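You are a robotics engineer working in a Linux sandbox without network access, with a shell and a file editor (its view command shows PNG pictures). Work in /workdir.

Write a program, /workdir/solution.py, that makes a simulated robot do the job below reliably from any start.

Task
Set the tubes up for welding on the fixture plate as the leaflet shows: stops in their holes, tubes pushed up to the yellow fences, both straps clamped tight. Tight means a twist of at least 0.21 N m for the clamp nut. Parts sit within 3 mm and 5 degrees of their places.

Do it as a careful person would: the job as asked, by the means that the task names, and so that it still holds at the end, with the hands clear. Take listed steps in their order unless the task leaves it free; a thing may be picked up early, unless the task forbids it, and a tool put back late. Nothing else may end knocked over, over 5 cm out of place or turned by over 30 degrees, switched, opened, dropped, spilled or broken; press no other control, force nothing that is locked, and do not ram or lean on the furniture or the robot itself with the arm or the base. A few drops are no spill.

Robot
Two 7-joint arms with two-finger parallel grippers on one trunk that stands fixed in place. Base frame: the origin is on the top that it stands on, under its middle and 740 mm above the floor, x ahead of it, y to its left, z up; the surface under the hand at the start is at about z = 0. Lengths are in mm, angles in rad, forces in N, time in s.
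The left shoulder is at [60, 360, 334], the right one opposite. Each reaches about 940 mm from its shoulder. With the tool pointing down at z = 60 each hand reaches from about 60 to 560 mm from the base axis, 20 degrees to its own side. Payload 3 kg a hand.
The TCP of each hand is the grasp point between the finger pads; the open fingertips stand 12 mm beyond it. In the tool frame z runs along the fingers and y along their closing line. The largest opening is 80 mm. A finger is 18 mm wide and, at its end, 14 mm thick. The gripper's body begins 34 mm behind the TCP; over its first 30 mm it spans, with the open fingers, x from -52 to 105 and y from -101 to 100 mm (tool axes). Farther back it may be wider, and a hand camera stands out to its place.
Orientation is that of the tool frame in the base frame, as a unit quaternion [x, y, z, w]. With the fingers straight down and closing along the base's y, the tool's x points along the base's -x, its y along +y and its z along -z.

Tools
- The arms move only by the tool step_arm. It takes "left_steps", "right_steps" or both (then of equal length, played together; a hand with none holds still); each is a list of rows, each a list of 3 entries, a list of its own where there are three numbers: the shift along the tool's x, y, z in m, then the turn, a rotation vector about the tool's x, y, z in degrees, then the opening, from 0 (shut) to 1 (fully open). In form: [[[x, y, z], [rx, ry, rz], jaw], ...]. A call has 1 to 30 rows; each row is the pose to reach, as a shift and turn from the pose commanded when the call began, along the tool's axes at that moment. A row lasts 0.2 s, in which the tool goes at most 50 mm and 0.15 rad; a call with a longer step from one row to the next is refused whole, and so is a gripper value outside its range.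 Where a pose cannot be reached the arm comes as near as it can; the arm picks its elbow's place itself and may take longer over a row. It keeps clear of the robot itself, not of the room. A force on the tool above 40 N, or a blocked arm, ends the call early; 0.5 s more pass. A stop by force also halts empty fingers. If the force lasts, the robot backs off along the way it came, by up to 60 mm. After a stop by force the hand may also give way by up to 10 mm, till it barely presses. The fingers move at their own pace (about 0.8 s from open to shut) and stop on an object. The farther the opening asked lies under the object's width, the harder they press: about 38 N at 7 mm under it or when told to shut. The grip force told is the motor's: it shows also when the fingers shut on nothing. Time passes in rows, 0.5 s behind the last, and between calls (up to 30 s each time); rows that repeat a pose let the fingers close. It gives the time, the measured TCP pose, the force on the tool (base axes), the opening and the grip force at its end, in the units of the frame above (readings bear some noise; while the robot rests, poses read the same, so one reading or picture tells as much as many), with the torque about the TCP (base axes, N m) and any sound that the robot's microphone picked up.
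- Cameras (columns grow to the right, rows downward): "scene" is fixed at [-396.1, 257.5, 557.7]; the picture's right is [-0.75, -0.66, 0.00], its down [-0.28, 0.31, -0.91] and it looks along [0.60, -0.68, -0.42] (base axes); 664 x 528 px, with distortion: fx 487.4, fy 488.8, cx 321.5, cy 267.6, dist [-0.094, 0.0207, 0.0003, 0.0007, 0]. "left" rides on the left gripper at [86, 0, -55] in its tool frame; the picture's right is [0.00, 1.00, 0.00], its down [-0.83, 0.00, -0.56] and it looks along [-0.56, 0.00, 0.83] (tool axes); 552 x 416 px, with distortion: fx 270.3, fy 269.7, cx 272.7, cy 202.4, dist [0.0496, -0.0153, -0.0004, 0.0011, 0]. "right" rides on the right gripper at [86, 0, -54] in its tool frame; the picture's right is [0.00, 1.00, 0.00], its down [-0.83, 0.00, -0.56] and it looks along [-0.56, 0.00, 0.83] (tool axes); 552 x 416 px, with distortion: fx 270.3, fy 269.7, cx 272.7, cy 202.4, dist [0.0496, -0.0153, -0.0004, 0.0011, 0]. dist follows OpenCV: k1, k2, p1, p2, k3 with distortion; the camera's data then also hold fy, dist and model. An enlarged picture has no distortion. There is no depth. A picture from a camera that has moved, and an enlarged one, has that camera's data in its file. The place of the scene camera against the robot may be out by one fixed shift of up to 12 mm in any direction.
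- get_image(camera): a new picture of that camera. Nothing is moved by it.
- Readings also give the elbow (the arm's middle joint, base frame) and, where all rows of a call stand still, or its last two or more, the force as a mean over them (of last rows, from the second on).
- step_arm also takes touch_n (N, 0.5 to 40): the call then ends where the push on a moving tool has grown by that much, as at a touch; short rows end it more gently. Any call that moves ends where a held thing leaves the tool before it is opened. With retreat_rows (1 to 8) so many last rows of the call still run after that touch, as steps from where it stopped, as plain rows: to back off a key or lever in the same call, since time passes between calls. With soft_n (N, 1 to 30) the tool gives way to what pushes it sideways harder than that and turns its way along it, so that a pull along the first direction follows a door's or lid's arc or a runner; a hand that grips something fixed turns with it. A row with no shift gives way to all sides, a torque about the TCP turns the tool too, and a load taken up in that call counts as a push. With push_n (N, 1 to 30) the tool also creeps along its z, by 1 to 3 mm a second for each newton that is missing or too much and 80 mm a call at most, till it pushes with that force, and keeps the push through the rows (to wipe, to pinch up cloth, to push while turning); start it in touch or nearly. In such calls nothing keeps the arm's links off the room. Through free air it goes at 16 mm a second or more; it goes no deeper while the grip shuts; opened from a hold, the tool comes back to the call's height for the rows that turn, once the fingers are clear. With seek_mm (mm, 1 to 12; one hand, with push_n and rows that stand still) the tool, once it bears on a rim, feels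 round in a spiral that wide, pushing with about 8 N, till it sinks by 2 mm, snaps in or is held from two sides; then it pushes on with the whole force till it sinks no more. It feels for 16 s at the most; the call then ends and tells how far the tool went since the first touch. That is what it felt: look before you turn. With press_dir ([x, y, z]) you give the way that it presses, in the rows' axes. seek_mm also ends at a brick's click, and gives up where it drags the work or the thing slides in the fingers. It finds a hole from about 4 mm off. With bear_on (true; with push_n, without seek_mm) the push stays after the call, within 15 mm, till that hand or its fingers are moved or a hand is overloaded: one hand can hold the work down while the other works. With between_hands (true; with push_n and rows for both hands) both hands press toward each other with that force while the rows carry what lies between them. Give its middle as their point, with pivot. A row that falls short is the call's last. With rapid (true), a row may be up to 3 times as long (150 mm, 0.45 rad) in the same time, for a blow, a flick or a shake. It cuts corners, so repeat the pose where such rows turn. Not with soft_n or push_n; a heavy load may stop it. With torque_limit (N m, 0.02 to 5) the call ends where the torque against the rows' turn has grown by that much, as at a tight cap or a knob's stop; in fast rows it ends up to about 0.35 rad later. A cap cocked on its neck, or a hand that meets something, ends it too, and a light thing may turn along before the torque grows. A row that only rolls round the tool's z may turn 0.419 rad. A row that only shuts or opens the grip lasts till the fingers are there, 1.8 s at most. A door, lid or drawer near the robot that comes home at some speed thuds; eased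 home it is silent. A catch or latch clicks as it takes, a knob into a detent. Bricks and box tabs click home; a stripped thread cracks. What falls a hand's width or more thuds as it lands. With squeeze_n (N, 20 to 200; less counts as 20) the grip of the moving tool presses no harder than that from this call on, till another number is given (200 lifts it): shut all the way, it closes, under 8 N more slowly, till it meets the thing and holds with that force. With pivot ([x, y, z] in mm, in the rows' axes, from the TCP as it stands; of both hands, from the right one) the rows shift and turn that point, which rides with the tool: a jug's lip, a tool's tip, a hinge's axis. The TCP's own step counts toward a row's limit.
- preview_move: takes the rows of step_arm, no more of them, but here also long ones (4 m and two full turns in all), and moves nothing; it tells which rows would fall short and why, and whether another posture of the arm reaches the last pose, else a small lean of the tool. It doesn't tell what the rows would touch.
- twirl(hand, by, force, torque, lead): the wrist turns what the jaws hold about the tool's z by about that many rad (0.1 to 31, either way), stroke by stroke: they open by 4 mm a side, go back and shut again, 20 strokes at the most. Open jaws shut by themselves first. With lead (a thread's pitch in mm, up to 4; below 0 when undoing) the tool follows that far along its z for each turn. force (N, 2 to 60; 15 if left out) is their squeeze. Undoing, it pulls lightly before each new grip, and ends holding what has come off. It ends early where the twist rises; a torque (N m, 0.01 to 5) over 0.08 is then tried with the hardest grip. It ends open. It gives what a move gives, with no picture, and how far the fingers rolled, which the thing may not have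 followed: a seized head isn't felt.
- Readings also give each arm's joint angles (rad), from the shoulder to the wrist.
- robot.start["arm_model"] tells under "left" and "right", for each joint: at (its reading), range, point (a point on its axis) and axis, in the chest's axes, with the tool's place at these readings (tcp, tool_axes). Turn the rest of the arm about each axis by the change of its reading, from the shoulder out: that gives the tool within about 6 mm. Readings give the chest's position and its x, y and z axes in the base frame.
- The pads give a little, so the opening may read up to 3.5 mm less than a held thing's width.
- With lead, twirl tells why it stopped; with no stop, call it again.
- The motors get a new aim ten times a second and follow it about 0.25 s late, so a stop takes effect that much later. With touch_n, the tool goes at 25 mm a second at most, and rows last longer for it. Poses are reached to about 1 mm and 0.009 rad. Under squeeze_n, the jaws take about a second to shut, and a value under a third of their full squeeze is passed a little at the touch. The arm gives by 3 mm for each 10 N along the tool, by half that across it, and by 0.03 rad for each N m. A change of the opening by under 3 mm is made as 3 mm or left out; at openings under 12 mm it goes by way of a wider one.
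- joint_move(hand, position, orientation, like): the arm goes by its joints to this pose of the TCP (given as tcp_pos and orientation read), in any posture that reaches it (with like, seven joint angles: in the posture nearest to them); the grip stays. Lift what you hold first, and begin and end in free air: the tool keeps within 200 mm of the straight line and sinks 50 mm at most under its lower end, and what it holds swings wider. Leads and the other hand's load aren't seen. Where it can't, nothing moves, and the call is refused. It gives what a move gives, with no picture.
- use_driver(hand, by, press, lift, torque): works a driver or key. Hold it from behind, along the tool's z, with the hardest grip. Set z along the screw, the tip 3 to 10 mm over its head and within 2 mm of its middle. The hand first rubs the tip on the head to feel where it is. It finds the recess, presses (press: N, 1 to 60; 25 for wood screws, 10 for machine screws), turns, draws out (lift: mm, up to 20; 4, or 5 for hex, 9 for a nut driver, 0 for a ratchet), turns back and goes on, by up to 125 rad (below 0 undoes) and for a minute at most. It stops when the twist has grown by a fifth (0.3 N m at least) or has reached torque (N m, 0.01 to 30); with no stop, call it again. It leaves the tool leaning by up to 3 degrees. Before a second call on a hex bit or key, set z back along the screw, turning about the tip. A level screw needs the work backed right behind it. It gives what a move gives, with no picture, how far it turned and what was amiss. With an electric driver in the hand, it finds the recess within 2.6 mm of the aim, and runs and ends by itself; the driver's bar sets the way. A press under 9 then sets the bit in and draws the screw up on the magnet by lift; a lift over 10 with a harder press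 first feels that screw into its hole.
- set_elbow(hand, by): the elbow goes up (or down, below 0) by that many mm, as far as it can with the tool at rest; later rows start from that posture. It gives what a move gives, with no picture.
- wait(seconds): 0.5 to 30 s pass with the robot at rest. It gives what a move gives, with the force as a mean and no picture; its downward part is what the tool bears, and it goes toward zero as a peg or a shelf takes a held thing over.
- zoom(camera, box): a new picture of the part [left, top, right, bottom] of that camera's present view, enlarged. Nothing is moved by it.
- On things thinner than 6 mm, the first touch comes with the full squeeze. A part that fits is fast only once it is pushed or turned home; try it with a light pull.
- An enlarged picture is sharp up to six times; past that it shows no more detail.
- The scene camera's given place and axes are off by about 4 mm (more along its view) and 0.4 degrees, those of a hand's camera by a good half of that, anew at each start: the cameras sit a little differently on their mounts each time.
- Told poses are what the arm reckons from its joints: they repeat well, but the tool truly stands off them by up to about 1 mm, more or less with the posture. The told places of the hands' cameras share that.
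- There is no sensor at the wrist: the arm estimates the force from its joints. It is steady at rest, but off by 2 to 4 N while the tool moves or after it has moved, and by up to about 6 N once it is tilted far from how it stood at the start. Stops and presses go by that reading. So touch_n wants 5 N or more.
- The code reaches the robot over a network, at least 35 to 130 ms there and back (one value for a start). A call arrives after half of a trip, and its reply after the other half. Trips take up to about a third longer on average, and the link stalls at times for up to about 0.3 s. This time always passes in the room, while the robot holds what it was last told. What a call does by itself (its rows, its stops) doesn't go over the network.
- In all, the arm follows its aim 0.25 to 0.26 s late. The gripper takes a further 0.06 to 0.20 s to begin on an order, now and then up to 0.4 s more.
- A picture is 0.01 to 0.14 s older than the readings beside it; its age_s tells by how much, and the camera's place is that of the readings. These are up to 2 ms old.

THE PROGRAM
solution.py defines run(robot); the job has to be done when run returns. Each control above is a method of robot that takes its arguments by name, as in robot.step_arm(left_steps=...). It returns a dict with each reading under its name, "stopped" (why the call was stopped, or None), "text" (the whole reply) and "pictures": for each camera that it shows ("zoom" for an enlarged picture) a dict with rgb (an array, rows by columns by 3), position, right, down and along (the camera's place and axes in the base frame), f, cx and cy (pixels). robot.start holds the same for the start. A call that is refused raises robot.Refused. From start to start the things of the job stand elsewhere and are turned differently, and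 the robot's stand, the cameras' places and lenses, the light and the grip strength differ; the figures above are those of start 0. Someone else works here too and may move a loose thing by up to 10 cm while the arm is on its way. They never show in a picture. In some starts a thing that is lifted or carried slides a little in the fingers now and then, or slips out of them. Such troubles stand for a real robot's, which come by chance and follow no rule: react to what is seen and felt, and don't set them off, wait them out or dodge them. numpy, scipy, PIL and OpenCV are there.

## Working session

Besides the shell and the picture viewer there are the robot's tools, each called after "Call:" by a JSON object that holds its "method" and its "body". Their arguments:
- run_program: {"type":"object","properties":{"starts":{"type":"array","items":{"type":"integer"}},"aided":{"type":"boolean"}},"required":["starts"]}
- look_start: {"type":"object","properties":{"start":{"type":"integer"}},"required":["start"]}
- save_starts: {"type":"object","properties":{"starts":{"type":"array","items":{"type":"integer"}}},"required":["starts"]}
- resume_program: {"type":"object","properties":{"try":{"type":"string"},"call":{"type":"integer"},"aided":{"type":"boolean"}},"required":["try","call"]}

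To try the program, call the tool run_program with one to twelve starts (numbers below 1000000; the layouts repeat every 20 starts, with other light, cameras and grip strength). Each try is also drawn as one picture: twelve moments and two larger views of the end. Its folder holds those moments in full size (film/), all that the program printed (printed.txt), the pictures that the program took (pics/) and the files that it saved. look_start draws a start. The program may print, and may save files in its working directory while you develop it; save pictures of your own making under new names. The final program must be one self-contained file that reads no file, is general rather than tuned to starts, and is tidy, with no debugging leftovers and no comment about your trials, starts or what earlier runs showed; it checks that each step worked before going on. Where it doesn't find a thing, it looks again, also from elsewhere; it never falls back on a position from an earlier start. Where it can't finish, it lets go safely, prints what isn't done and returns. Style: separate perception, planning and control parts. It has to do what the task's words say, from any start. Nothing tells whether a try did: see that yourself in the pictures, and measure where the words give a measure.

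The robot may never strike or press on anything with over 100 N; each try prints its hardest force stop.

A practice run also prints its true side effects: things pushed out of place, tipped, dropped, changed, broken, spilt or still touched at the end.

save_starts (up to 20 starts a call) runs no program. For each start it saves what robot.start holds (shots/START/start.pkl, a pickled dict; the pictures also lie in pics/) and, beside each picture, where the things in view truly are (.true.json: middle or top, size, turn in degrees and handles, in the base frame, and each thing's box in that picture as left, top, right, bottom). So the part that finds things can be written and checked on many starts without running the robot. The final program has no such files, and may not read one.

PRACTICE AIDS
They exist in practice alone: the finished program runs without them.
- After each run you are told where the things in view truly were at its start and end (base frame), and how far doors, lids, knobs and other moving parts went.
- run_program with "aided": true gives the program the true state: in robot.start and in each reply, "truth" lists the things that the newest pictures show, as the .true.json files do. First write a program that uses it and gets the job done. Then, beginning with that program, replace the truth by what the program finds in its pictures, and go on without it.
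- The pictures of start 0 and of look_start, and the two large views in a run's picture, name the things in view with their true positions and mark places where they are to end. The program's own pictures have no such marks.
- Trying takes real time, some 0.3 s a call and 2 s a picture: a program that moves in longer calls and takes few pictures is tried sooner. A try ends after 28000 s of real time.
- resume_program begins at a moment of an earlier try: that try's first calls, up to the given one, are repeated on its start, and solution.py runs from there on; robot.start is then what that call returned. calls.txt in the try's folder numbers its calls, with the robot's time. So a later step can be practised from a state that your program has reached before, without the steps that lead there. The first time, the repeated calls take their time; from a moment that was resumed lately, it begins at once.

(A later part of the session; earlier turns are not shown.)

```bash
cd /workdir && wc -l src/*.py && ls
```

```text
    16 src/00_head.py
   136 src/10_geometry.py
   212 src/20_things.py
   326 src/30_views.py
   461 src/35_survey.py
   145 src/40_arm_model.py
   205 src/45_paths.py
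   495 src/50_handling.py
    86 src/60_control.py
   124 src/62_hand.py
   178 src/70_lookout.py
   419 src/80_job.py
  2803 total
__pycache__
build.sh
core.py
data
data2
exp
kin1.py
lib0.py
mont.py
pics
runs
shots
solution.py
src
start0
tools
v
```

```bash
cd /workdir && cat src/00_head.py src/10_geometry.py src/20_things.py
```

```text
"""Sets an end panel up for tack welding on the fixture plate, as the leaflet shows.

Parts: geometry, perception, planning, control and the job itself.
Lengths are in mm, angles in rad and forces in N unless a name says otherwise.
"""
import itertools
import re
from dataclasses import dataclass, field, replace
from functools import lru_cache

import cv2
import numpy as np
from scipy.optimize import least_squares
from scipy.sparse.csgraph import dijkstra
from scipy.spatial.transform import Rotation


# ======================================================================================
# Geometry
# ======================================================================================

UP = np.array([0.0, 0.0, 1.0])


class Trouble(Exception):
    """A step did not work out; the caller may try it another way."""


class Misfit(Trouble):
    """A plan does not fit, though all things are where they are known to be."""


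def first(results):
    """The first result that is something, or None."""
    return next(filter(None, results), None)


def unit(v):
    v = np.asarray(v, float)
    return v / np.linalg.norm(v, axis=-1, keepdims=True)


def turn_about(axis, angle):
    """Rotation matrices about coordinate axis 0, 1 or 2; angle may be an array."""
    angle = np.asarray(angle, float)
    i, j = (axis + 1) % 3, (axis + 2) % 3
    m = np.zeros(angle.shape + (3, 3))
    m[..., axis, axis] = 1.0
    m[..., i, i] = m[..., j, j] = np.cos(angle)
    m[..., j, i] = np.sin(angle)
    m[..., i, j] = -m[..., j, i]
    return m


def rot_y(angle):
    return turn_about(1, angle)


def rot_z(angle):
    return turn_about(2, angle)


def wrap(angle, period=2 * np.pi):
    return (angle + period / 2) % period - period / 2


class Pose:
    """A rigid placement: rotation matrix R and position p."""

    def __init__(self, p=(0.0, 0.0, 0.0), R=None):
        self.p = np.array(p, float)
        self.R = np.eye(3) if R is None else np.array(R, float)

    def __matmul__(self, other):
        return Pose(self.p + self.R @ other.p, self.R @ other.R)

    def __call__(self, points):
        return np.asarray(points, float) @ self.R.T + self.p

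    def inverse(self):
        return Pose(-self.R.T @ self.p, self.R.T)

    def shifted(self, shift):
        return Pose(self.p + shift, self.R)

    def nudged(self, twist):
        """Moved by a shift and a rotation vector, both along its own axes."""
        return self @ Pose(twist[:3], Rotation.from_rotvec(twist[3:]).as_matrix())

    def twist_to(self, other):
        step = self.inverse() @ other
        return np.r_[step.p, Rotation.from_matrix(step.R).as_rotvec()]

    @property
    def yaw(self):
        return float(np.arctan2(self.R[1, 0], self.R[0, 0]))


def tool_axes(yaw, pitch=0.0):
    """Fingers down. The hand camera faces along yaw; a positive pitch lifts its side."""
    return rot_z(yaw) @ np.diag([-1.0, 1.0, -1.0]) @ rot_y(pitch)


def corner_distance(a, b):
    """From the signed distances to two faces that meet at a right angle."""
    return np.sqrt(np.maximum(a, 0) ** 2 + np.maximum(b, 0) ** 2) + np.minimum(np.maximum(a, b), 0)


@dataclass(eq=False)
class Solid:
    """A box whose upright edges are rounded; fully rounded, it is a cylinder."""
    pose: Pose
    half: tuple
    rounding: float = 0.0

    def distance(self, points):
        d = np.abs((points - self.pose.p) @ self.pose.R) - self.half
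        flat = corner_distance(d[..., 0] + self.rounding, d[..., 1] + self.rounding)
        return corner_distance(flat - self.rounding, d[..., 2])

    def bounds(self):
        reach = np.abs(self.pose.R) @ self.half
        return self.pose.p - reach, self.pose.p + reach


def block(x, y, z, frame=None):
    """The solid between the given limits along the axes of a frame."""
    limits = np.array([x, y, z], float)
    return Solid((frame or Pose()) @ Pose(limits.mean(1)), tuple(np.ptp(limits, axis=1) / 2))


def post(x, y, radius, z, frame=None):
    centre = Pose((x, y, (z[0] + z[1]) / 2))
    return Solid((frame or Pose()) @ centre, (radius, radius, (z[1] - z[0]) / 2), radius)


def box_surface(x, y, z, spacing):
    """Points on the faces of a box."""
    lines = [np.linspace(a, b, int(np.ceil(abs(b - a) / spacing)) + 1) for a, b in (x, y, z)]
    points = np.stack(np.meshgrid(*lines, indexing="ij"), -1).reshape(-1, 3)
    on_face = (points == points.min(0)) | (points == points.max(0))
    return points[on_face.any(1)]


def beads(start, end, radius, count):
    """A row of balls as rows of x, y, z, radius."""
    return np.c_[np.linspace(start, end, count), np.full(count, radius)]


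def as_balls(points, radius=0.0):
    return np.c_[points, np.full(len(points), radius)]



# ======================================================================================
# The things of the job, and the set-up that the leaflet shows
# ======================================================================================

@dataclass(frozen=True)
class Kind:
    """A sort of part. Its frame is in the middle of its body, x along a bar, z up."""
    name: str
    size: tuple
    colour: str
    count: int
    is_round: bool = False
    bore: float = 0.0

    @property
    def width(self):
        return self.size[1]

    @property
    def half(self):
        return np.array(self.size) / 2

    @property
    def turns(self):
        """Turns about its z that leave it looking the same."""
        return [Pose(R=r) for r in rot_z(np.arange(0, 6.28, np.pi / (12 if self.is_round else 1)))]


STOP = Kind("stop", (24, 24, 23), "blue", 6, is_round=True)
LONG_TUBE = Kind("long tube", (275, 25, 25), "steel", 2)
SHORT_TUBE = Kind("short tube", (124, 25, 25), "steel", 3)
STRAP = Kind("strap", (170, 22, 12), "red", 2, bore=9.5)
NUT = Kind("nut", (30, 30, 12), "brass", 2, is_round=True, bore=8.6)
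KINDS = (STOP, LONG_TUBE, SHORT_TUBE, STRAP, NUT)
PIN_RADIUS, PIN_LENGTH = 7.7, 11.5
STOP_PROFILES = ([(11.7, -11.5), (11.7, 8.5), (10, 11.5)], [(7.3, -23), (7.3, -11.5)])
NUT_PROFILE = [(14.8, -2), (14.8, 5.3), (14.2, 6)]       # of its knurled disc, above a hub

# The plate's frame is on its top, in the hole next to the corner of the fences.
PLATE_HEIGHT = 20.0
HOLE_PITCH = 50.0
FENCE = 38.0
STUDS = [(-50.0, 0.0), (-50.0, -150.0)]
STUD_HEIGHT = 48.0
HOLES = np.array([(x, y, 0.0) for x in -HOLE_PITCH * np.arange(4)
                  for y in -HOLE_PITCH * np.arange(6) if (x, y) not in STUDS])
ACROSS = rot_z(np.pi / 2)
STOP_SEATS = [Pose((x, y, 11.5)) for x, y in
              ((-150, 0), (-150, -200), (-50, -50), (-50, -100), (-50, -200), (-50, -250))]
FAR_TUBE_SEAT = Pose((25.5, -99.5, 12.5), ACROSS)
NEAR_TUBE_SEAT = Pose((-123.5, -99.5, 12.5), ACROSS)
SHORT_TUBE_SEATS = [Pose((-49, y, 12.5)) for y in (25.5, -75, -225)]
STRAP_SEATS = [Pose((x, y, 31)) for x, y in STUDS]
NUT_SEATS = [Pose((x, y, 43)) for x, y in STUDS]
BACKED_UP = NEAR_TUBE_SEAT.shifted((-1.8, 0, 0))         # while the short tubes go in
SEATS = {STOP: STOP_SEATS, LONG_TUBE: [FAR_TUBE_SEAT, NEAR_TUBE_SEAT],
         SHORT_TUBE: SHORT_TUBE_SEATS, STRAP: STRAP_SEATS, NUT: NUT_SEATS}

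LEAFLET_WIDTH, LEAFLET_LENGTH, LEAFLET_DEPTH, LEAFLET_LEAN = 420.0, 306.0, 193.0, np.radians(30)
BLOCK_HALF, BLOCK_HEIGHT = (48.0, 75.0), 18.0


@dataclass(eq=False)
class Part:
    kind: Kind
    pose: Pose
    seat: Pose = None        # its place on the fixture, once it is there
    done: set = field(default_factory=set)       # the steps that it has been through there

    def __str__(self):
        return f"the {self.kind.name} at ({self.pose.p[0]:.0f}, {self.pose.p[1]:.0f})"

    @property
    def is_upright(self):
        return self.pose.R[2, 2] > 0.9

    @property
    def ends(self):
        return self.pose(np.outer((1, -1), self.kind.half * (1, 0, 0)))

    @property
    def bottom(self):
        return min(solid.bounds()[0][2] for solid in self.solids)

    def turned(self, axes):
        """The same part with other axes, resting on the same level."""
        other = Part(self.kind, Pose(self.pose.p, axes))
        return Part(self.kind, other.pose.shifted((self.bottom - other.bottom) * UP))

    @property
    def solids(self):
        half = self.kind.half
        body = Solid(self.pose, tuple(half), half[0] if self.kind.is_round else 0.0)
        if self.kind is not STOP:
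            return [body]
        return [body, post(0, 0, PIN_RADIUS, (-half[2] - PIN_LENGTH, -half[2]), self.pose)]

    @property
    def balls(self):
        """Its shape as balls, for checks against solids."""
        x, y, z = self.kind.half
        if self.kind.is_round:
            local = beads((0, 0, 0), (0, 0, -z if self.kind is STOP else 0), x + 1, 2)
        else:
            local = as_balls(box_surface((-x, x), (-y, y), (-z, z), 13))
        return np.c_[self.pose(local[:, :3]), local[:, 3]]


def span(kind, grip):
    """A part's size between the jaws; a stop may be held end on."""
    return kind.size[2] + PIN_LENGTH if abs(grip.R[2, 1]) > 0.7 else kind.width


def resting_height(kind):
    """Of a part's middle above what it stands on."""
    return kind.half[2] + (PIN_LENGTH if kind is STOP else 0)


def lying_axes(heading):
    """A stop on its side, its top end toward the heading."""
    return rot_z(heading) @ rot_y(np.pi / 2)


def fixture_solids(plate):
    outer = FENCE + 20
    return ([block((-178, 60), (-278, 60), (-PLATE_HEIGHT, 0), plate),
             block((FENCE, outer), (-260, outer), (0, 20), plate),
             block((-159, outer), (FENCE, outer), (0, 20), plate)]
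            + [post(x, y, 4, (0, STUD_HEIGHT), plate) for x, y in STUDS]
            + [post(x, y, 6, (20, 21.5), plate) for x, y in
               ((48, 48), (48, -100), (48, -250), (-50, 48), (-150, 48))])


def leaflet_solids(foot, width=LEAFLET_WIDTH):
    """The leaning sheet and its stand; foot is the middle of its lower edge, x into it."""
    across = (-width / 2, width / 2)
    return [block((0, 130), across, (0, LEAFLET_LENGTH), foot @ Pose(R=rot_y(LEAFLET_LEAN))),
            block((0, LEAFLET_DEPTH), across, (0, 4), foot)]


def block_solid(middle):
    return block((-BLOCK_HALF[0], BLOCK_HALF[0]), (-BLOCK_HALF[1], BLOCK_HALF[1]),
                 (0, BLOCK_HEIGHT), middle)


ROBOT_BASES = [s for y in (-360, 360) for s in (
    post(60, y, 76, (0, 330)), block((-100, 65), (y - 98, y + 98), (0, 140)))] + [
    post(0, 0, 30, (0, 1500)), post(0, 0, 56, (0, 75)), block((-130, 80), (-40, 40), (70, 110))]
TABLE = block((-2000, 2000), (-2000, 2000), (-100, 0))


@dataclass
class Scene:
    """What is known of the bench."""
    plate: Pose = None
    furniture: list = field(default_factory=list)
    clutter: list = field(default_factory=list)
    parts: list = field(default_factory=list)
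    bench: tuple = None      # least and greatest x and y of the bench top
    bare: np.ndarray = None  # points of it round which nothing lies

    @property
    def floor(self):
        """The level of the bench top, as the hand camera has it."""
        return self.plate.p[2] - PLATE_HEIGHT

    def solids(self, without=None):
        return ([TABLE] + self.furniture + self.clutter
                + [s for part in self.parts if part is not without for s in part.solids])

    def loose(self, kind=None):
        return [part for part in self.parts if kind in (None, part.kind) and part.seat is None]

    def movable(self):
        """The parts that may be taken out of the way; under a strap all stay in their seats."""
        return self.loose() if any(map(self.seated, STRAP_SEATS)) else self.parts

    @property
    def is_complete(self):
        return all(sum(part.kind is kind for part in self.parts) == kind.count for kind in KINDS)

    def without(self, parts):
        return replace(self, parts=[part for part in self.parts if part not in parts])

    def seated(self, seat):
        return first(part for part in self.parts if part.seat is seat)

    def reopen(self, part):
        """The steps for a part, and the pushes for the long tubes, are to be taken again."""
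        for other in filter(None, (part, *map(self.seated, SEATS[LONG_TUBE]))):
            other.done.clear()

    def unseat(self, part):
        self.reopen(part)
        part.seat = None

    def is_on_plate(self, part):
        return fixture_solids(self.plate)[0].distance(part.pose.p * (1, 1, 0) + 10 * UP) < 0

    def off_seat(self, part, seat):
        """How far a part lies from a seat along and across it, and by how much it is turned."""
        place = self.plate @ seat
        along, across, _ = np.abs(place.inverse()(part.pose.p))
        return along, across, 0.0 if part.kind.is_round else abs(wrap(part.pose.yaw - place.yaw, np.pi))

    def gaps_at_stops(self, tube):
        """How far the near tube has to go back at each of its two stops."""
        (x0, y0, _), (x1, y1, _) = self.plate.inverse()(tube.ends)
        return np.array([x0 + (x1 - x0) * (seat.p[1] - y0) / (y1 - y0) - BACKED_UP.p[0]
                         for seat in STOP_SEATS[:2]])
```

```bash
cd /workdir && cat src/50_handling.py
```

```text
# ======================================================================================
# Planning: grips, and the hand's ways to them
# ======================================================================================

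PAD_MIDDLE = 3.0         # beyond the TCP
LEAST_ROOM = 1.2
EASY_ROOM = 6.0
DRAG_OPENING = 40.0
LAG = 5.0                # by which a dragged or swept part may stay behind
STEEPEST = np.cos(np.radians(67))
RIGHTING = ((-36, -5), (-33, -7), (-40, -5), (56, 5), (53, 7), (61, 5))    # slant, offset of the pads
PLAYS = (16.0, 10.0, 6.0)                        # by which the jaws may be wider than a part
EXITS = ((55, 0), (32, 30), (40, 0), (9, 48))    # first up, then back along the fingers


@dataclass
class Grip:
    tool: Pose               # in the part's frame
    cost: float


@dataclass
class Station:
    """A working pose of the tool, and the straight way to it from a hovering pose."""
    way: list
    opening: float
    postures: np.ndarray     # at the hovering pose
    costs: np.ndarray        # of each posture
    label: object = None

    @property
    def cost(self):
        return self.costs.min()

    @property
    def tool(self):
        return self.way[-1]

    def moved(self, motion):
        return [motion @ pose for pose in self.way]


@dataclass
class Transfer:
    part: Part
    grip: Grip
    pick: Station
    place: Station

    @property
    def cost(self):
        return self.grip.cost + self.pick.cost + self.place.cost


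@dataclass
class Stroke:
    """A part is pushed or dragged; the way is hover, start, end and the way back up."""
    part: Part
    station: Station
    target: Pose
    is_drag: bool = False

    @property
    def cost(self):
        return self.station.cost


@dataclass
class Raking:
    """A round part is swept out with the end of a bar, which is picked up for that."""
    rake: Transfer
    stroke: Stroke

    @property
    def part(self):
        return self.stroke.part


def cheapest(plans):
    return min(filter(None, plans), key=lambda plan: plan.cost, default=None)


def pad_pose(point, yaw, pitch):
    """The tool pose that has the middle of the pads at the point."""
    return Pose(point, tool_axes(yaw, pitch)) @ Pose((0, 0, -PAD_MIDDLE))


def lowest_tip(pitch):
    """How far the fingertips reach below the middle of the pads."""
    return 9 * (np.cos(pitch) + abs(np.sin(pitch)))


RAKE_SLANT = np.radians(-30)
RAKE_GRIP = Grip(pad_pose((-20, 0, lowest_tip(RAKE_SLANT) - 4), 0, RAKE_SLANT), 0.0)


@lru_cache(None)
def grips_of(kind, roughly=False):
    """The ways to hold a part, the best first; more will do if it is only to be set aside."""
    grips, top = [], kind.half[2]
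    if kind is STOP:
        for degrees, (rise, cost) in itertools.product((0, 15, -15, 28, -25, -32, 40, 48),
                                                       ((3, 0), (7, 0.8), (10, 2))):
            grips.append(Grip(pad_pose((0, 0, rise), 0, np.radians(degrees)), cost + abs(degrees) / 25))
        for (degrees, aside), rise in itertools.product(RIGHTING, (7, 10)):
            grips.append(Grip(pad_pose((aside, 0, rise), 0, np.radians(degrees)), rise / 3))
        for degrees, (rise, along) in itertools.product(
                (90, -90, 70, -70, 110, -110, 135), ((3, 0), (3, -4), (7, 0)) if roughly else [(3, 0)]):
            grips.append(Grip(pad_pose((np.sign(degrees) * rise, 0, along), 0, np.radians(degrees)),
                              1 + abs(abs(degrees) - 90) / 25 + (rise - along) / 3))
        end_on = Pose((0, 0, -PIN_LENGTH / 2), turn_about(0, np.pi / 2))
        for yaw, aside, degrees in itertools.product((0, np.pi), (0, 4, -4), (0, 30)) if roughly else ():
            grips.append(Grip(end_on @ pad_pose((aside, 0, 3), yaw, np.radians(degrees)),
                              4 + abs(aside) / 4 + degrees / 25))
    elif kind is NUT:
        for gap, pitch in itertools.product((2, 4), np.radians((0, 18, -18, 35, 50) if roughly else [0])):
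            grips.append(Grip(pad_pose((0, 0, lowest_tip(pitch) + gap - top), 0, pitch),
                              gap / 2 - 1 + 3 * abs(pitch)))
    else:
        depths = ((10, 0),) if kind is STRAP else ((17, 0), (12, 0.8), (8, 2))
        offsets = (0, 12, 24, 36) if kind is not LONG_TUBE else (0, 12, 24, 40)
        for (depth, cost), offset, degrees in itertools.product(
                depths, sorted({*offsets, *(-s for s in offsets)}), (0, 15, -15, 30)):
            pitch = np.radians(degrees)
            point = (offset, 0, top - depth + lowest_tip(pitch))
            end_unseen = kind is SHORT_TUBE and offset + kind.half[0] > CAMERA_PLACE[0] - 6
            grips.append(Grip(pad_pose(point, 0, pitch),
                              cost + (offset / 20) ** 2 + abs(degrees) / 12 + end_unseen))
    part = Part(kind, Pose()).solids
    palm = as_balls(PALM_POINTS)
    return sorted((g for g in grips if clearance(carried(palm, g.tool.p[None], g.tool.R[None]),
                                                 part)[0] > 5), key=lambda g: g.cost)


def is_steep(tool):
    return -tool.R[2, 2] > STEEPEST and abs(tool.R[2, 1]) < 0.2


def between(poses, spacing):
    """Poses along the straight lines through the given ones."""
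    out = [poses[0]]
    for a, b in zip(poses, poses[1:]):
        twist = a.twist_to(b)
        count = int(np.linalg.norm(twist[:3]) / spacing) + 1
        out += [a.nudged(twist * (k + 1) / count) for k in range(count)]
    return out


def load_clearance(tools, load, solids):
    return clearance(carried(load, np.array([t.p for t in tools]),
                             np.array([t.R for t in tools])), solids)


def ways_to(tool, opening, solids, load, rise=0.0):
    """Free ways from a hovering pose to the tool pose; what is held comes down the last bit."""
    for up, back in EXITS:
        above = tool.shifted(max(up, rise) * UP)
        way = [above @ Pose((0, 0, -back)), above, tool] if back else [above, tool]
        path = between(way, 7)
        room = hand_clearance(path, opening, solids)
        if room[0] < 10 or room.min() < LEAST_ROOM:
            continue
        if hand_clearance(path, opening, ROBOT_SOLIDS).min() < 0:
            continue
        if len(load):
            room = load_clearance(between(way[:-1], 7), load, solids + ROBOT_SOLIDS[1:])
            if room[0] < 4 or room.min() < 2:
                continue
        yield way


def posture_costs(joints, room):
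    return 0.6 * awkwardness(joints) + 2.0 * (1 - np.minimum(room, 30) / 30) ** 2


class Planner:
    """Finds grips and ways for the jobs of the hand among the things of a scene."""

    def __init__(self, scene, failed=()):
        self.scene = scene
        self.failed = list(failed)   # tool poses that did not work out

    def doubt(self, tool):
        return sum(4.0 for other in self.failed if np.linalg.norm(other.p - tool.p) < 12
                   and np.trace(other.R.T @ tool.R) > 2.9)

    def station(self, options, width, solids, load=NO_LOAD, rise=0.0, worst=np.inf):
        """The best of the options (tool pose, cost, label) for jaws round a part that wide."""
        options = [o for o in options if is_steep(o[0])]
        if options:
            outside = hand_clearance([o[0] for o in options], width + PLAYS[-1], ROBOT_SOLIDS)
            options = [o for o, room in zip(options, outside) if room >= 0]
        ranked = []
        for narrowness, play in enumerate(PLAYS):
            if not options:
                break
            tools = [o[0] for o in options]
            room = hand_clearance(tools, width + play, solids)
            beside = hand_clearance([t.shifted(4.5 * UP) for t in tools], width + play, solids)
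            for (tool, cost, label), a, b in zip(options, room, beside):
                if a >= LEAST_ROOM:
                    cost += 0.4 * narrowness + 0.6 * max(EASY_ROOM - b, 0) + self.doubt(tool)
                    ranked.append((cost, tool, width + play, label))
            options = [o for o, b in zip(options, beside) if b < EASY_ROOM]
        best, tried = None, set()
        for cost, tool, opening, label in sorted(ranked, key=lambda r: r[0]):
            if cost >= (min(best.cost - 0.3, worst) if best else worst):
                break
            if id(tool) in tried or not len(postures_along([tool], solids)[0]):
                tried.add(id(tool))
                continue
            for detour, way in enumerate(ways_to(tool, opening, solids, load, rise)):
                tried.add(id(tool))
                joints, room = postures_along(between(way, 30), solids + ROBOT_SOLIDS)
                if len(joints):
                    costs = cost + 0.2 * detour + posture_costs(joints, room)
                    if best is None or costs.min() < best.cost:
                        best = Station(way, opening, joints, costs, label)
                    break
        return best if best and best.cost < worst else None

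    def picking(self, part, grip, worst=np.inf, askew=False):
        """Jaws that come askew to a lying stop turn it as they shut."""
        load = Part(part.kind, grip.inverse()).balls
        options = [(Pose(part.pose.p, rot_z(angle) @ part.pose.R) @ turn @ grip, 5 * abs(angle), None)
                   for angle in ((0.2, -0.2, 0.4, -0.4) if askew else [0]) for turn in part.kind.turns]
        return self.station(options, span(part.kind, grip) + 8 * askew, self.scene.solids(part),
                            load, 0.0, worst)

    def placing(self, part, grip, targets, worst=np.inf):
        """Targets are pairs of a pose for the part and its cost; the label is the pose taken."""
        load = Part(part.kind, grip.inverse()).balls
        options = [(target @ turn @ grip, cost, target @ turn)
                   for target, cost in targets for turn in part.kind.turns]
        return self.station(options, span(part.kind, grip), self.scene.solids(part), load, 30.0, worst)

    def transfer(self, parts, targets, roughly=False, askew=False):
        """The best way to bring one of the parts to one of the targets in a single grip."""
        best = None
        for grip in grips_of(parts[0].kind, roughly):
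            worst = best.cost - 0.3 - grip.cost if best else np.inf
            if worst <= 0:
                break
            picks = [(part, self.picking(part, grip.tool, worst, askew)) for part in parts]
            picks = [(part, pick) for part, pick in picks if pick]
            if picks:
                part, pick = min(picks, key=lambda pair: pair[1].cost)
                place = self.placing(part, grip.tool, targets, worst - pick.cost)
                if place:
                    best = Transfer(part, grip, pick, place)
        return best

    def turning(self, nut):
        """The station at a nut from which the hand can roll the farthest."""
        solids, best = self.scene.solids(nut), None
        for turn in NUT.turns[::2]:
            station = self.station([(nut.pose @ turn @ grips_of(NUT)[0].tool, 0.0, None)], NUT.width, solids)
            if station:
                joints = inverse_kinematics(station.tool)
                joints = joints[joint_distance(joints, station.postures[station.costs.argmin()]).argmin()]
                back, on = roll_range(joints, station.opening, self.scene.furniture)
                station.costs = station.costs + 6 / np.clip(on - back, 0.1, 3.3)
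                best = station if best is None or station.cost < best.cost else best
        return best

    def viewing(self, point, distance, yaws, pitches, solids):
        """The best station from which the camera looks at a point; early options are preferred."""
        best = None
        for (i, yaw), (j, pitch) in itertools.product(enumerate(yaws), enumerate(pitches)):
            cost = 0.7 * i + 0.5 * j
            if best and cost >= best.cost:
                continue
            axes = tool_axes(np.radians(yaw), np.radians(pitch))
            look = axes @ CAMERA_ALONG
            tool = Pose(point - distance * look - axes @ CAMERA_PLACE, axes)
            if hand_clearance([tool], FULL_OPENING, solids + ROBOT_SOLIDS)[0] < 25:
                continue
            joints, room = postures_along([tool], solids + ROBOT_SOLIDS)
            costs = cost + posture_costs(joints, room)
            if len(joints) and (best is None or costs.min() < best.cost):
                best = Station([tool], FULL_OPENING, joints, costs)
        return best

    def stroking(self, part, target, options, opening, load=NO_LOAD):
        """The best of the options (tool pose at the start, cost) to move a part in a line."""
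        motion = target.p - part.pose.p
        others = self.scene.solids(part)
        best = None
        for start, cost in sorted(options, key=lambda option: option[1]):
            if best and cost > best.cost - 0.3:
                break
            end = start.shifted(motion)
            if (hand_clearance([start, end], opening, others).min() < 2
                    or hand_clearance([start, end], opening, ROBOT_SOLIDS).min() < 0
                    or hand_clearance([start.shifted(2 * UP)], opening, part.solids)[0] < 1.5):
                continue
            for up, back in EXITS[:2]:
                lifted = [pose.shifted(up * UP) @ Pose((0, 0, -back)) for pose in (start, end)]
                way = [lifted[0], start.shifted(up * UP), start, end, end.shifted(up * UP), lifted[1]]
                path = between(way, 7)
                room = hand_clearance(path, opening, others).min()
                if len(load):
                    room = min(room, load_clearance(path, load, others + ROBOT_BASES).min())
                if room < 2 or hand_clearance(path, opening, ROBOT_SOLIDS).min() < 0:
                    continue
                joints, free = postures_along(between(way, 30), others + ROBOT_SOLIDS)
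                costs = (cost + 0.6 * max(EASY_ROOM - room, 0) + self.doubt(start)
                         + posture_costs(joints, free))
                if len(joints) and (best is None or costs.min() < best.cost):
                    best = Station(way, opening, joints, costs)
                break
        return best and Stroke(part, best, target)

    def shoving(self, part, axis, travel, spots=None, opening=0.0):
        """The fingers push a bar along its axis 0 or 1, at the earliest of the spots on its face."""
        half, sign = part.kind.half, np.sign(travel)
        if spots is None:
            spots = half[0] * np.array([0, .18, -.18, .36, -.36, .55, -.55]) if axis else (0, 3, -3)
        way, across = sign * part.pose.R[:, axis], part.pose.R[:, 1 - axis]
        heading, options = np.arctan2(way[1], way[0]), []
        tips = finger_points(opening)
        for quarter, degrees, height in itertools.product(
                range(0, 4, 2 if opening else 1), (0, 15, -15, 30, -30, 45, 55), (7, 14)):
            axes = tool_axes(heading + quarter * np.pi / 2, np.radians(degrees))
            points = tips @ axes.T
            lowest = points[:, 2].min()
            front = (points[points[:, 2] < lowest + 2 * half[2] - height] @ way).max()
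            for (rank, spot), gap in itertools.product(enumerate(spots), (9, 4)):
                p = (part.pose.p + spot * across - (half[axis] + front + gap) * way
                     + (height - half[2] - lowest) * UP)
                cost = 0.3 * rank + abs(degrees) / 20 + (height > 7) * 0.4 + (gap < 9) * 1.0
                options.append((Pose(p, axes), cost, gap))
        best = cheapest(self.stroking(part, part.pose.shifted((abs(travel) + gap) * way),
                                      [o[:2] for o in options if o[2] == gap], opening) for gap in (9, 4))
        return best and replace(best, target=part.pose.shifted(abs(travel) * way))

    def backing(self, tube):
        """The fingers push the near tube squarely up to its stops, toward the end that lags.

        They push well between the stops or beyond them, where they have no leverage on one.
        """
        gaps, plate = self.scene.gaps_at_stops(tube), self.scene.plate
        slope = (gaps[0] - gaps[1]) / (STOP_SEATS[0].p[1] - STOP_SEATS[1].p[1])
        pushes = [*itertools.product(range(-50, 51, 25), (66, 36, 0)), (118, 0), (-118, 0)]
        planner = Planner(self.scene.without([tube]), self.failed)
        for spot, opening in sorted(pushes, key=lambda push: abs(push[0] - 4000 * slope)):
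            travel = gaps.mean() + slope * spot + abs(slope) * (opening / 2 + FINGER_THICKNESS)
            square = Part(LONG_TUBE, plate @ BACKED_UP.shifted((travel, 0, 0)))
            stroke = travel > 0.2 and planner.shoving(square, 1, travel, [spot], opening)
            if stroke:
                along = stroke.target.inverse()(tube.pose.p)[0]
                return Stroke(tube, stroke.station, stroke.target @ Pose((along, 0, 0)))
        return None

    def is_easy_to_pick(self, part):
        solids = self.scene.solids(part)
        grips = [(grip, [t for t in (part.pose @ turn @ grip.tool for turn in part.kind.turns)
                         if is_steep(t) and t.R[2, 2] < -0.8]) for grip in grips_of(part.kind)]
        for grip, tools in [pair for pair in grips if pair[1]][:8]:
            beside = hand_clearance([t.shifted(4.5 * UP) for t in tools], part.kind.width + PLAYS[1], solids)
            if beside.max() >= EASY_ROOM and self.picking(part, grip.tool, 4.0):
                return True
        return False

    def escapes(self, part, lengths, ways):
        """Straight, free moves that end where the part is easy to pick, as ways and lengths."""
        others = self.scene.solids(part)[1:] + ROBOT_BASES
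        least = np.minimum(clearances(part.balls[None], others)[0] - 0.5, 8.0)
        planner = Planner(self.scene.without([part]))
        for length, way in itertools.product(lengths, ways):
            swept = part.balls + np.linspace(0, length, 8)[1:, None, None] * np.r_[way, 0]
            ends = [Part(part.kind, part.pose.shifted(way * far)) for far in (length - LAG, length)]
            if ((clearances(swept, others) >= least).all() and ends[1].pose.p[0] > 30
                    and self.scene.is_on_plate(part) == self.scene.is_on_plate(ends[1])
                    and all(map(planner.is_easy_to_pick, ends))):
                yield way, length

    def dragging(self, part):
        """The fingertips press on a bar's top and draw it to where it can be gripped."""
        options = [(part.pose @ turn @ pad_pose((offset, 0, part.kind.half[2] + lowest_tip(pitch)),
                                                np.pi / 2, pitch), abs(pitch) * 3 + abs(offset) / 15)
                   for turn in part.kind.turns for offset in (0, 15)
                   for pitch in np.radians((0, 15, -15, 30, -30, 42))]
        angles = np.radians((90, -90, 60, -60, 120, -120, 30, -30, 150, -150, 0, 180))
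        stroke = first(self.stroking(part, part.pose.shifted(way * length), options, DRAG_OPENING)
                       for way, length in self.escapes(part, (15, 25, 37, 50, 65, 80, 100, 120, 150),
                                                       rot_z(part.pose.yaw + angles)[..., 0]))
        return stroke and replace(stroke, is_drag=True)

    def sweeping(self, part):
        """A stroke with the low end of a held strap, for a round part that the hand cannot get at."""
        grip = RAKE_GRIP.tool
        load, tip = Part(STRAP, grip.inverse()).balls, grip.inverse()(STRAP.half * (1, 0, -1))
        for way, length in self.escapes(part, (45, 70, 95, 120, 150), circle(24)):
            options = []
            for side, (rank, overlap), degrees, gap in itertools.product(
                    (1, -1), enumerate((20, 14, 8, 3)), (0, -10, 10), (8, 4)):
                axes = tool_axes(np.arctan2(way[1], way[0]) + side * np.pi / 2, np.radians(degrees))
                behind = ((part.pose.p - part.balls[:, :3]) @ way).max() + STOP.half[0]
                point = (part.pose.p - (behind + gap + STRAP.half[1]) * way
                         + overlap * side * np.cross(UP, way))
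                tool = Pose((*point[:2], part.bottom + 4) - axes @ tip, axes)
                if load_clearance([tool], load, self.scene.solids() + ROBOT_BASES)[0] > 2:
                    options.append((tool, 1.5 * rank + abs(degrees) / 10 + (gap < 8)))
            stroke = self.stroking(part, part.pose.shifted(way * (length + 8)), options, STRAP.width, load)
            if stroke:
                return stroke
        return None

    def raking(self, part):
        """The sweep with a strap, or first what has to be done to get hold of one."""
        straps = [strap for strap in self.scene.loose(STRAP) if strap.is_upright]
        for strap in straps:
            pick = self.picking(strap, RAKE_GRIP.tool)
            stroke = pick and Planner(self.scene.without([strap]), self.failed).sweeping(part)
            if stroke:
                return Raking(Transfer(strap, RAKE_GRIP, pick, stroke.station), stroke)
        return straps and self.sweeping(part) and first(self.freeing(strap, 1) for strap in straps)

    def toppling(self, strap):
        """A rising push that lays a strap flat which stands on its edge."""
        length, width, thickness = STRAP.size
        axes = rot_z(strap.pose.yaw)
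        standing = Part(replace(STRAP, size=(length, thickness, width)), Pose(strap.pose.p, axes))
        planner, options = Planner(self.scene.without([strap]), self.failed), []
        for side in (1, -1):
            fallen = strap.turned(axes).pose.shifted(side * (width + thickness) / 2 * axes[:, 1])
            room = clearance(Part(STRAP, fallen).balls[None], planner.scene.solids()[1:])[0]
            stroke = planner.shoving(standing, 1, side * 15)
            if stroke:
                stroke.station.way[3] = stroke.station.way[3].shifted(18 * UP)
                options.append((stroke.station.cost - min(room, 20) / 5, Stroke(strap, stroke.station, fallen)))
        return min(options, key=lambda option: option[0])[1] if options else None

    def free_places(self, part, count=6):
        """Poses on the bare bench at which a part can be set down, with their costs."""
        kind, solids = part.kind, self.scene.solids(part)[1:] + ROBOT_SOLIDS
        turns = [rot_z(0), ACROSS] if not kind.is_round else [np.eye(3)]
        lift = (self.scene.floor + resting_height(kind)) * UP
        poses = [Pose(p + lift, turn) for p in self.scene.bare for turn in turns]
        balls = np.array([Part(kind, pose).balls for pose in poses])
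        room = np.minimum(clearance(balls, solids), balls[..., 0].min(1))
        headroom = clearance(np.array([[(*pose.p[:2], 160, 90)] for pose in poses]), solids)
        middle = self.scene.plate((-50, -110, 0))
        costs = (np.array([np.linalg.norm(pose.p - middle) for pose in poses]) / 200
                 + (FAR - room) / 15 + (FAR - headroom) / 40)
        chosen = []
        for k in np.argsort(costs):
            if len(chosen) < count and room[k] > 25 and headroom[k] > 20 and all(
                    np.linalg.norm(poses[k].p - poses[j].p) > 45 for j in chosen):
                chosen.append(k)
        return [(poses[k], costs[k] - costs[chosen[0]]) for k in chosen]

    def lying_places(self, part):
        """Free places for a stop on its side, turned so that it can be stood up from there."""
        planner = Planner(self.scene.without([part]))
        lowered = (STOP.half[0] - resting_height(STOP)) * UP
        grips = [pad_pose((aside, 0, 7), 0, np.radians(degrees)) for degrees, aside in RIGHTING[::3]]
        places = [(Pose(pose.p + lowered, lying_axes(heading)), cost)
                  for pose, cost in self.free_places(part, 4) for heading in np.arange(8) * np.pi / 4]
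        return [(pose, cost) for pose, cost in places
                if any(planner.picking(Part(STOP, pose), grip, 5.0) for grip in grips)]

    def resting_places(self, part):
        """Lists of free places for a part; a stop is rather stood up than laid down."""
        yield self.free_places(part)
        if part.kind is STOP:
            yield self.lying_places(part)

    def freeing(self, part, depth=2):
        """The next errand that helps a part out into the open."""
        if part.kind is STRAP and not part.is_upright:
            return self.toppling(part)
        is_lying = part.kind is STOP and abs(part.pose.R[2, 2]) < 0.5
        transfer = first(self.transfer([part], places, True, askew) for askew in sorted({False, is_lying})
                         for places in self.resting_places(part))
        if transfer or not depth:
            return transfer
        near = sorted((other for other in self.scene.movable() if other is not part),
                      key=lambda other: clearance(part.balls[None], other.solids)[0]
                      + 20 * (other.seat is not None))[:3]
        for count in range(3):
            for removed in itertools.combinations(near, count):
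                trial = Planner(self.scene.without(removed))
                if removed and trial.is_easy_to_pick(part):
                    errand = True
                else:
                    errand = None if part.kind.is_round else trial.dragging(part)
                if errand and removed:
                    errand = first(self.freeing(other, depth - 1) for other in removed)
                if errand:
                    return errand
        return self.raking(part) if part.kind.is_round else None
```

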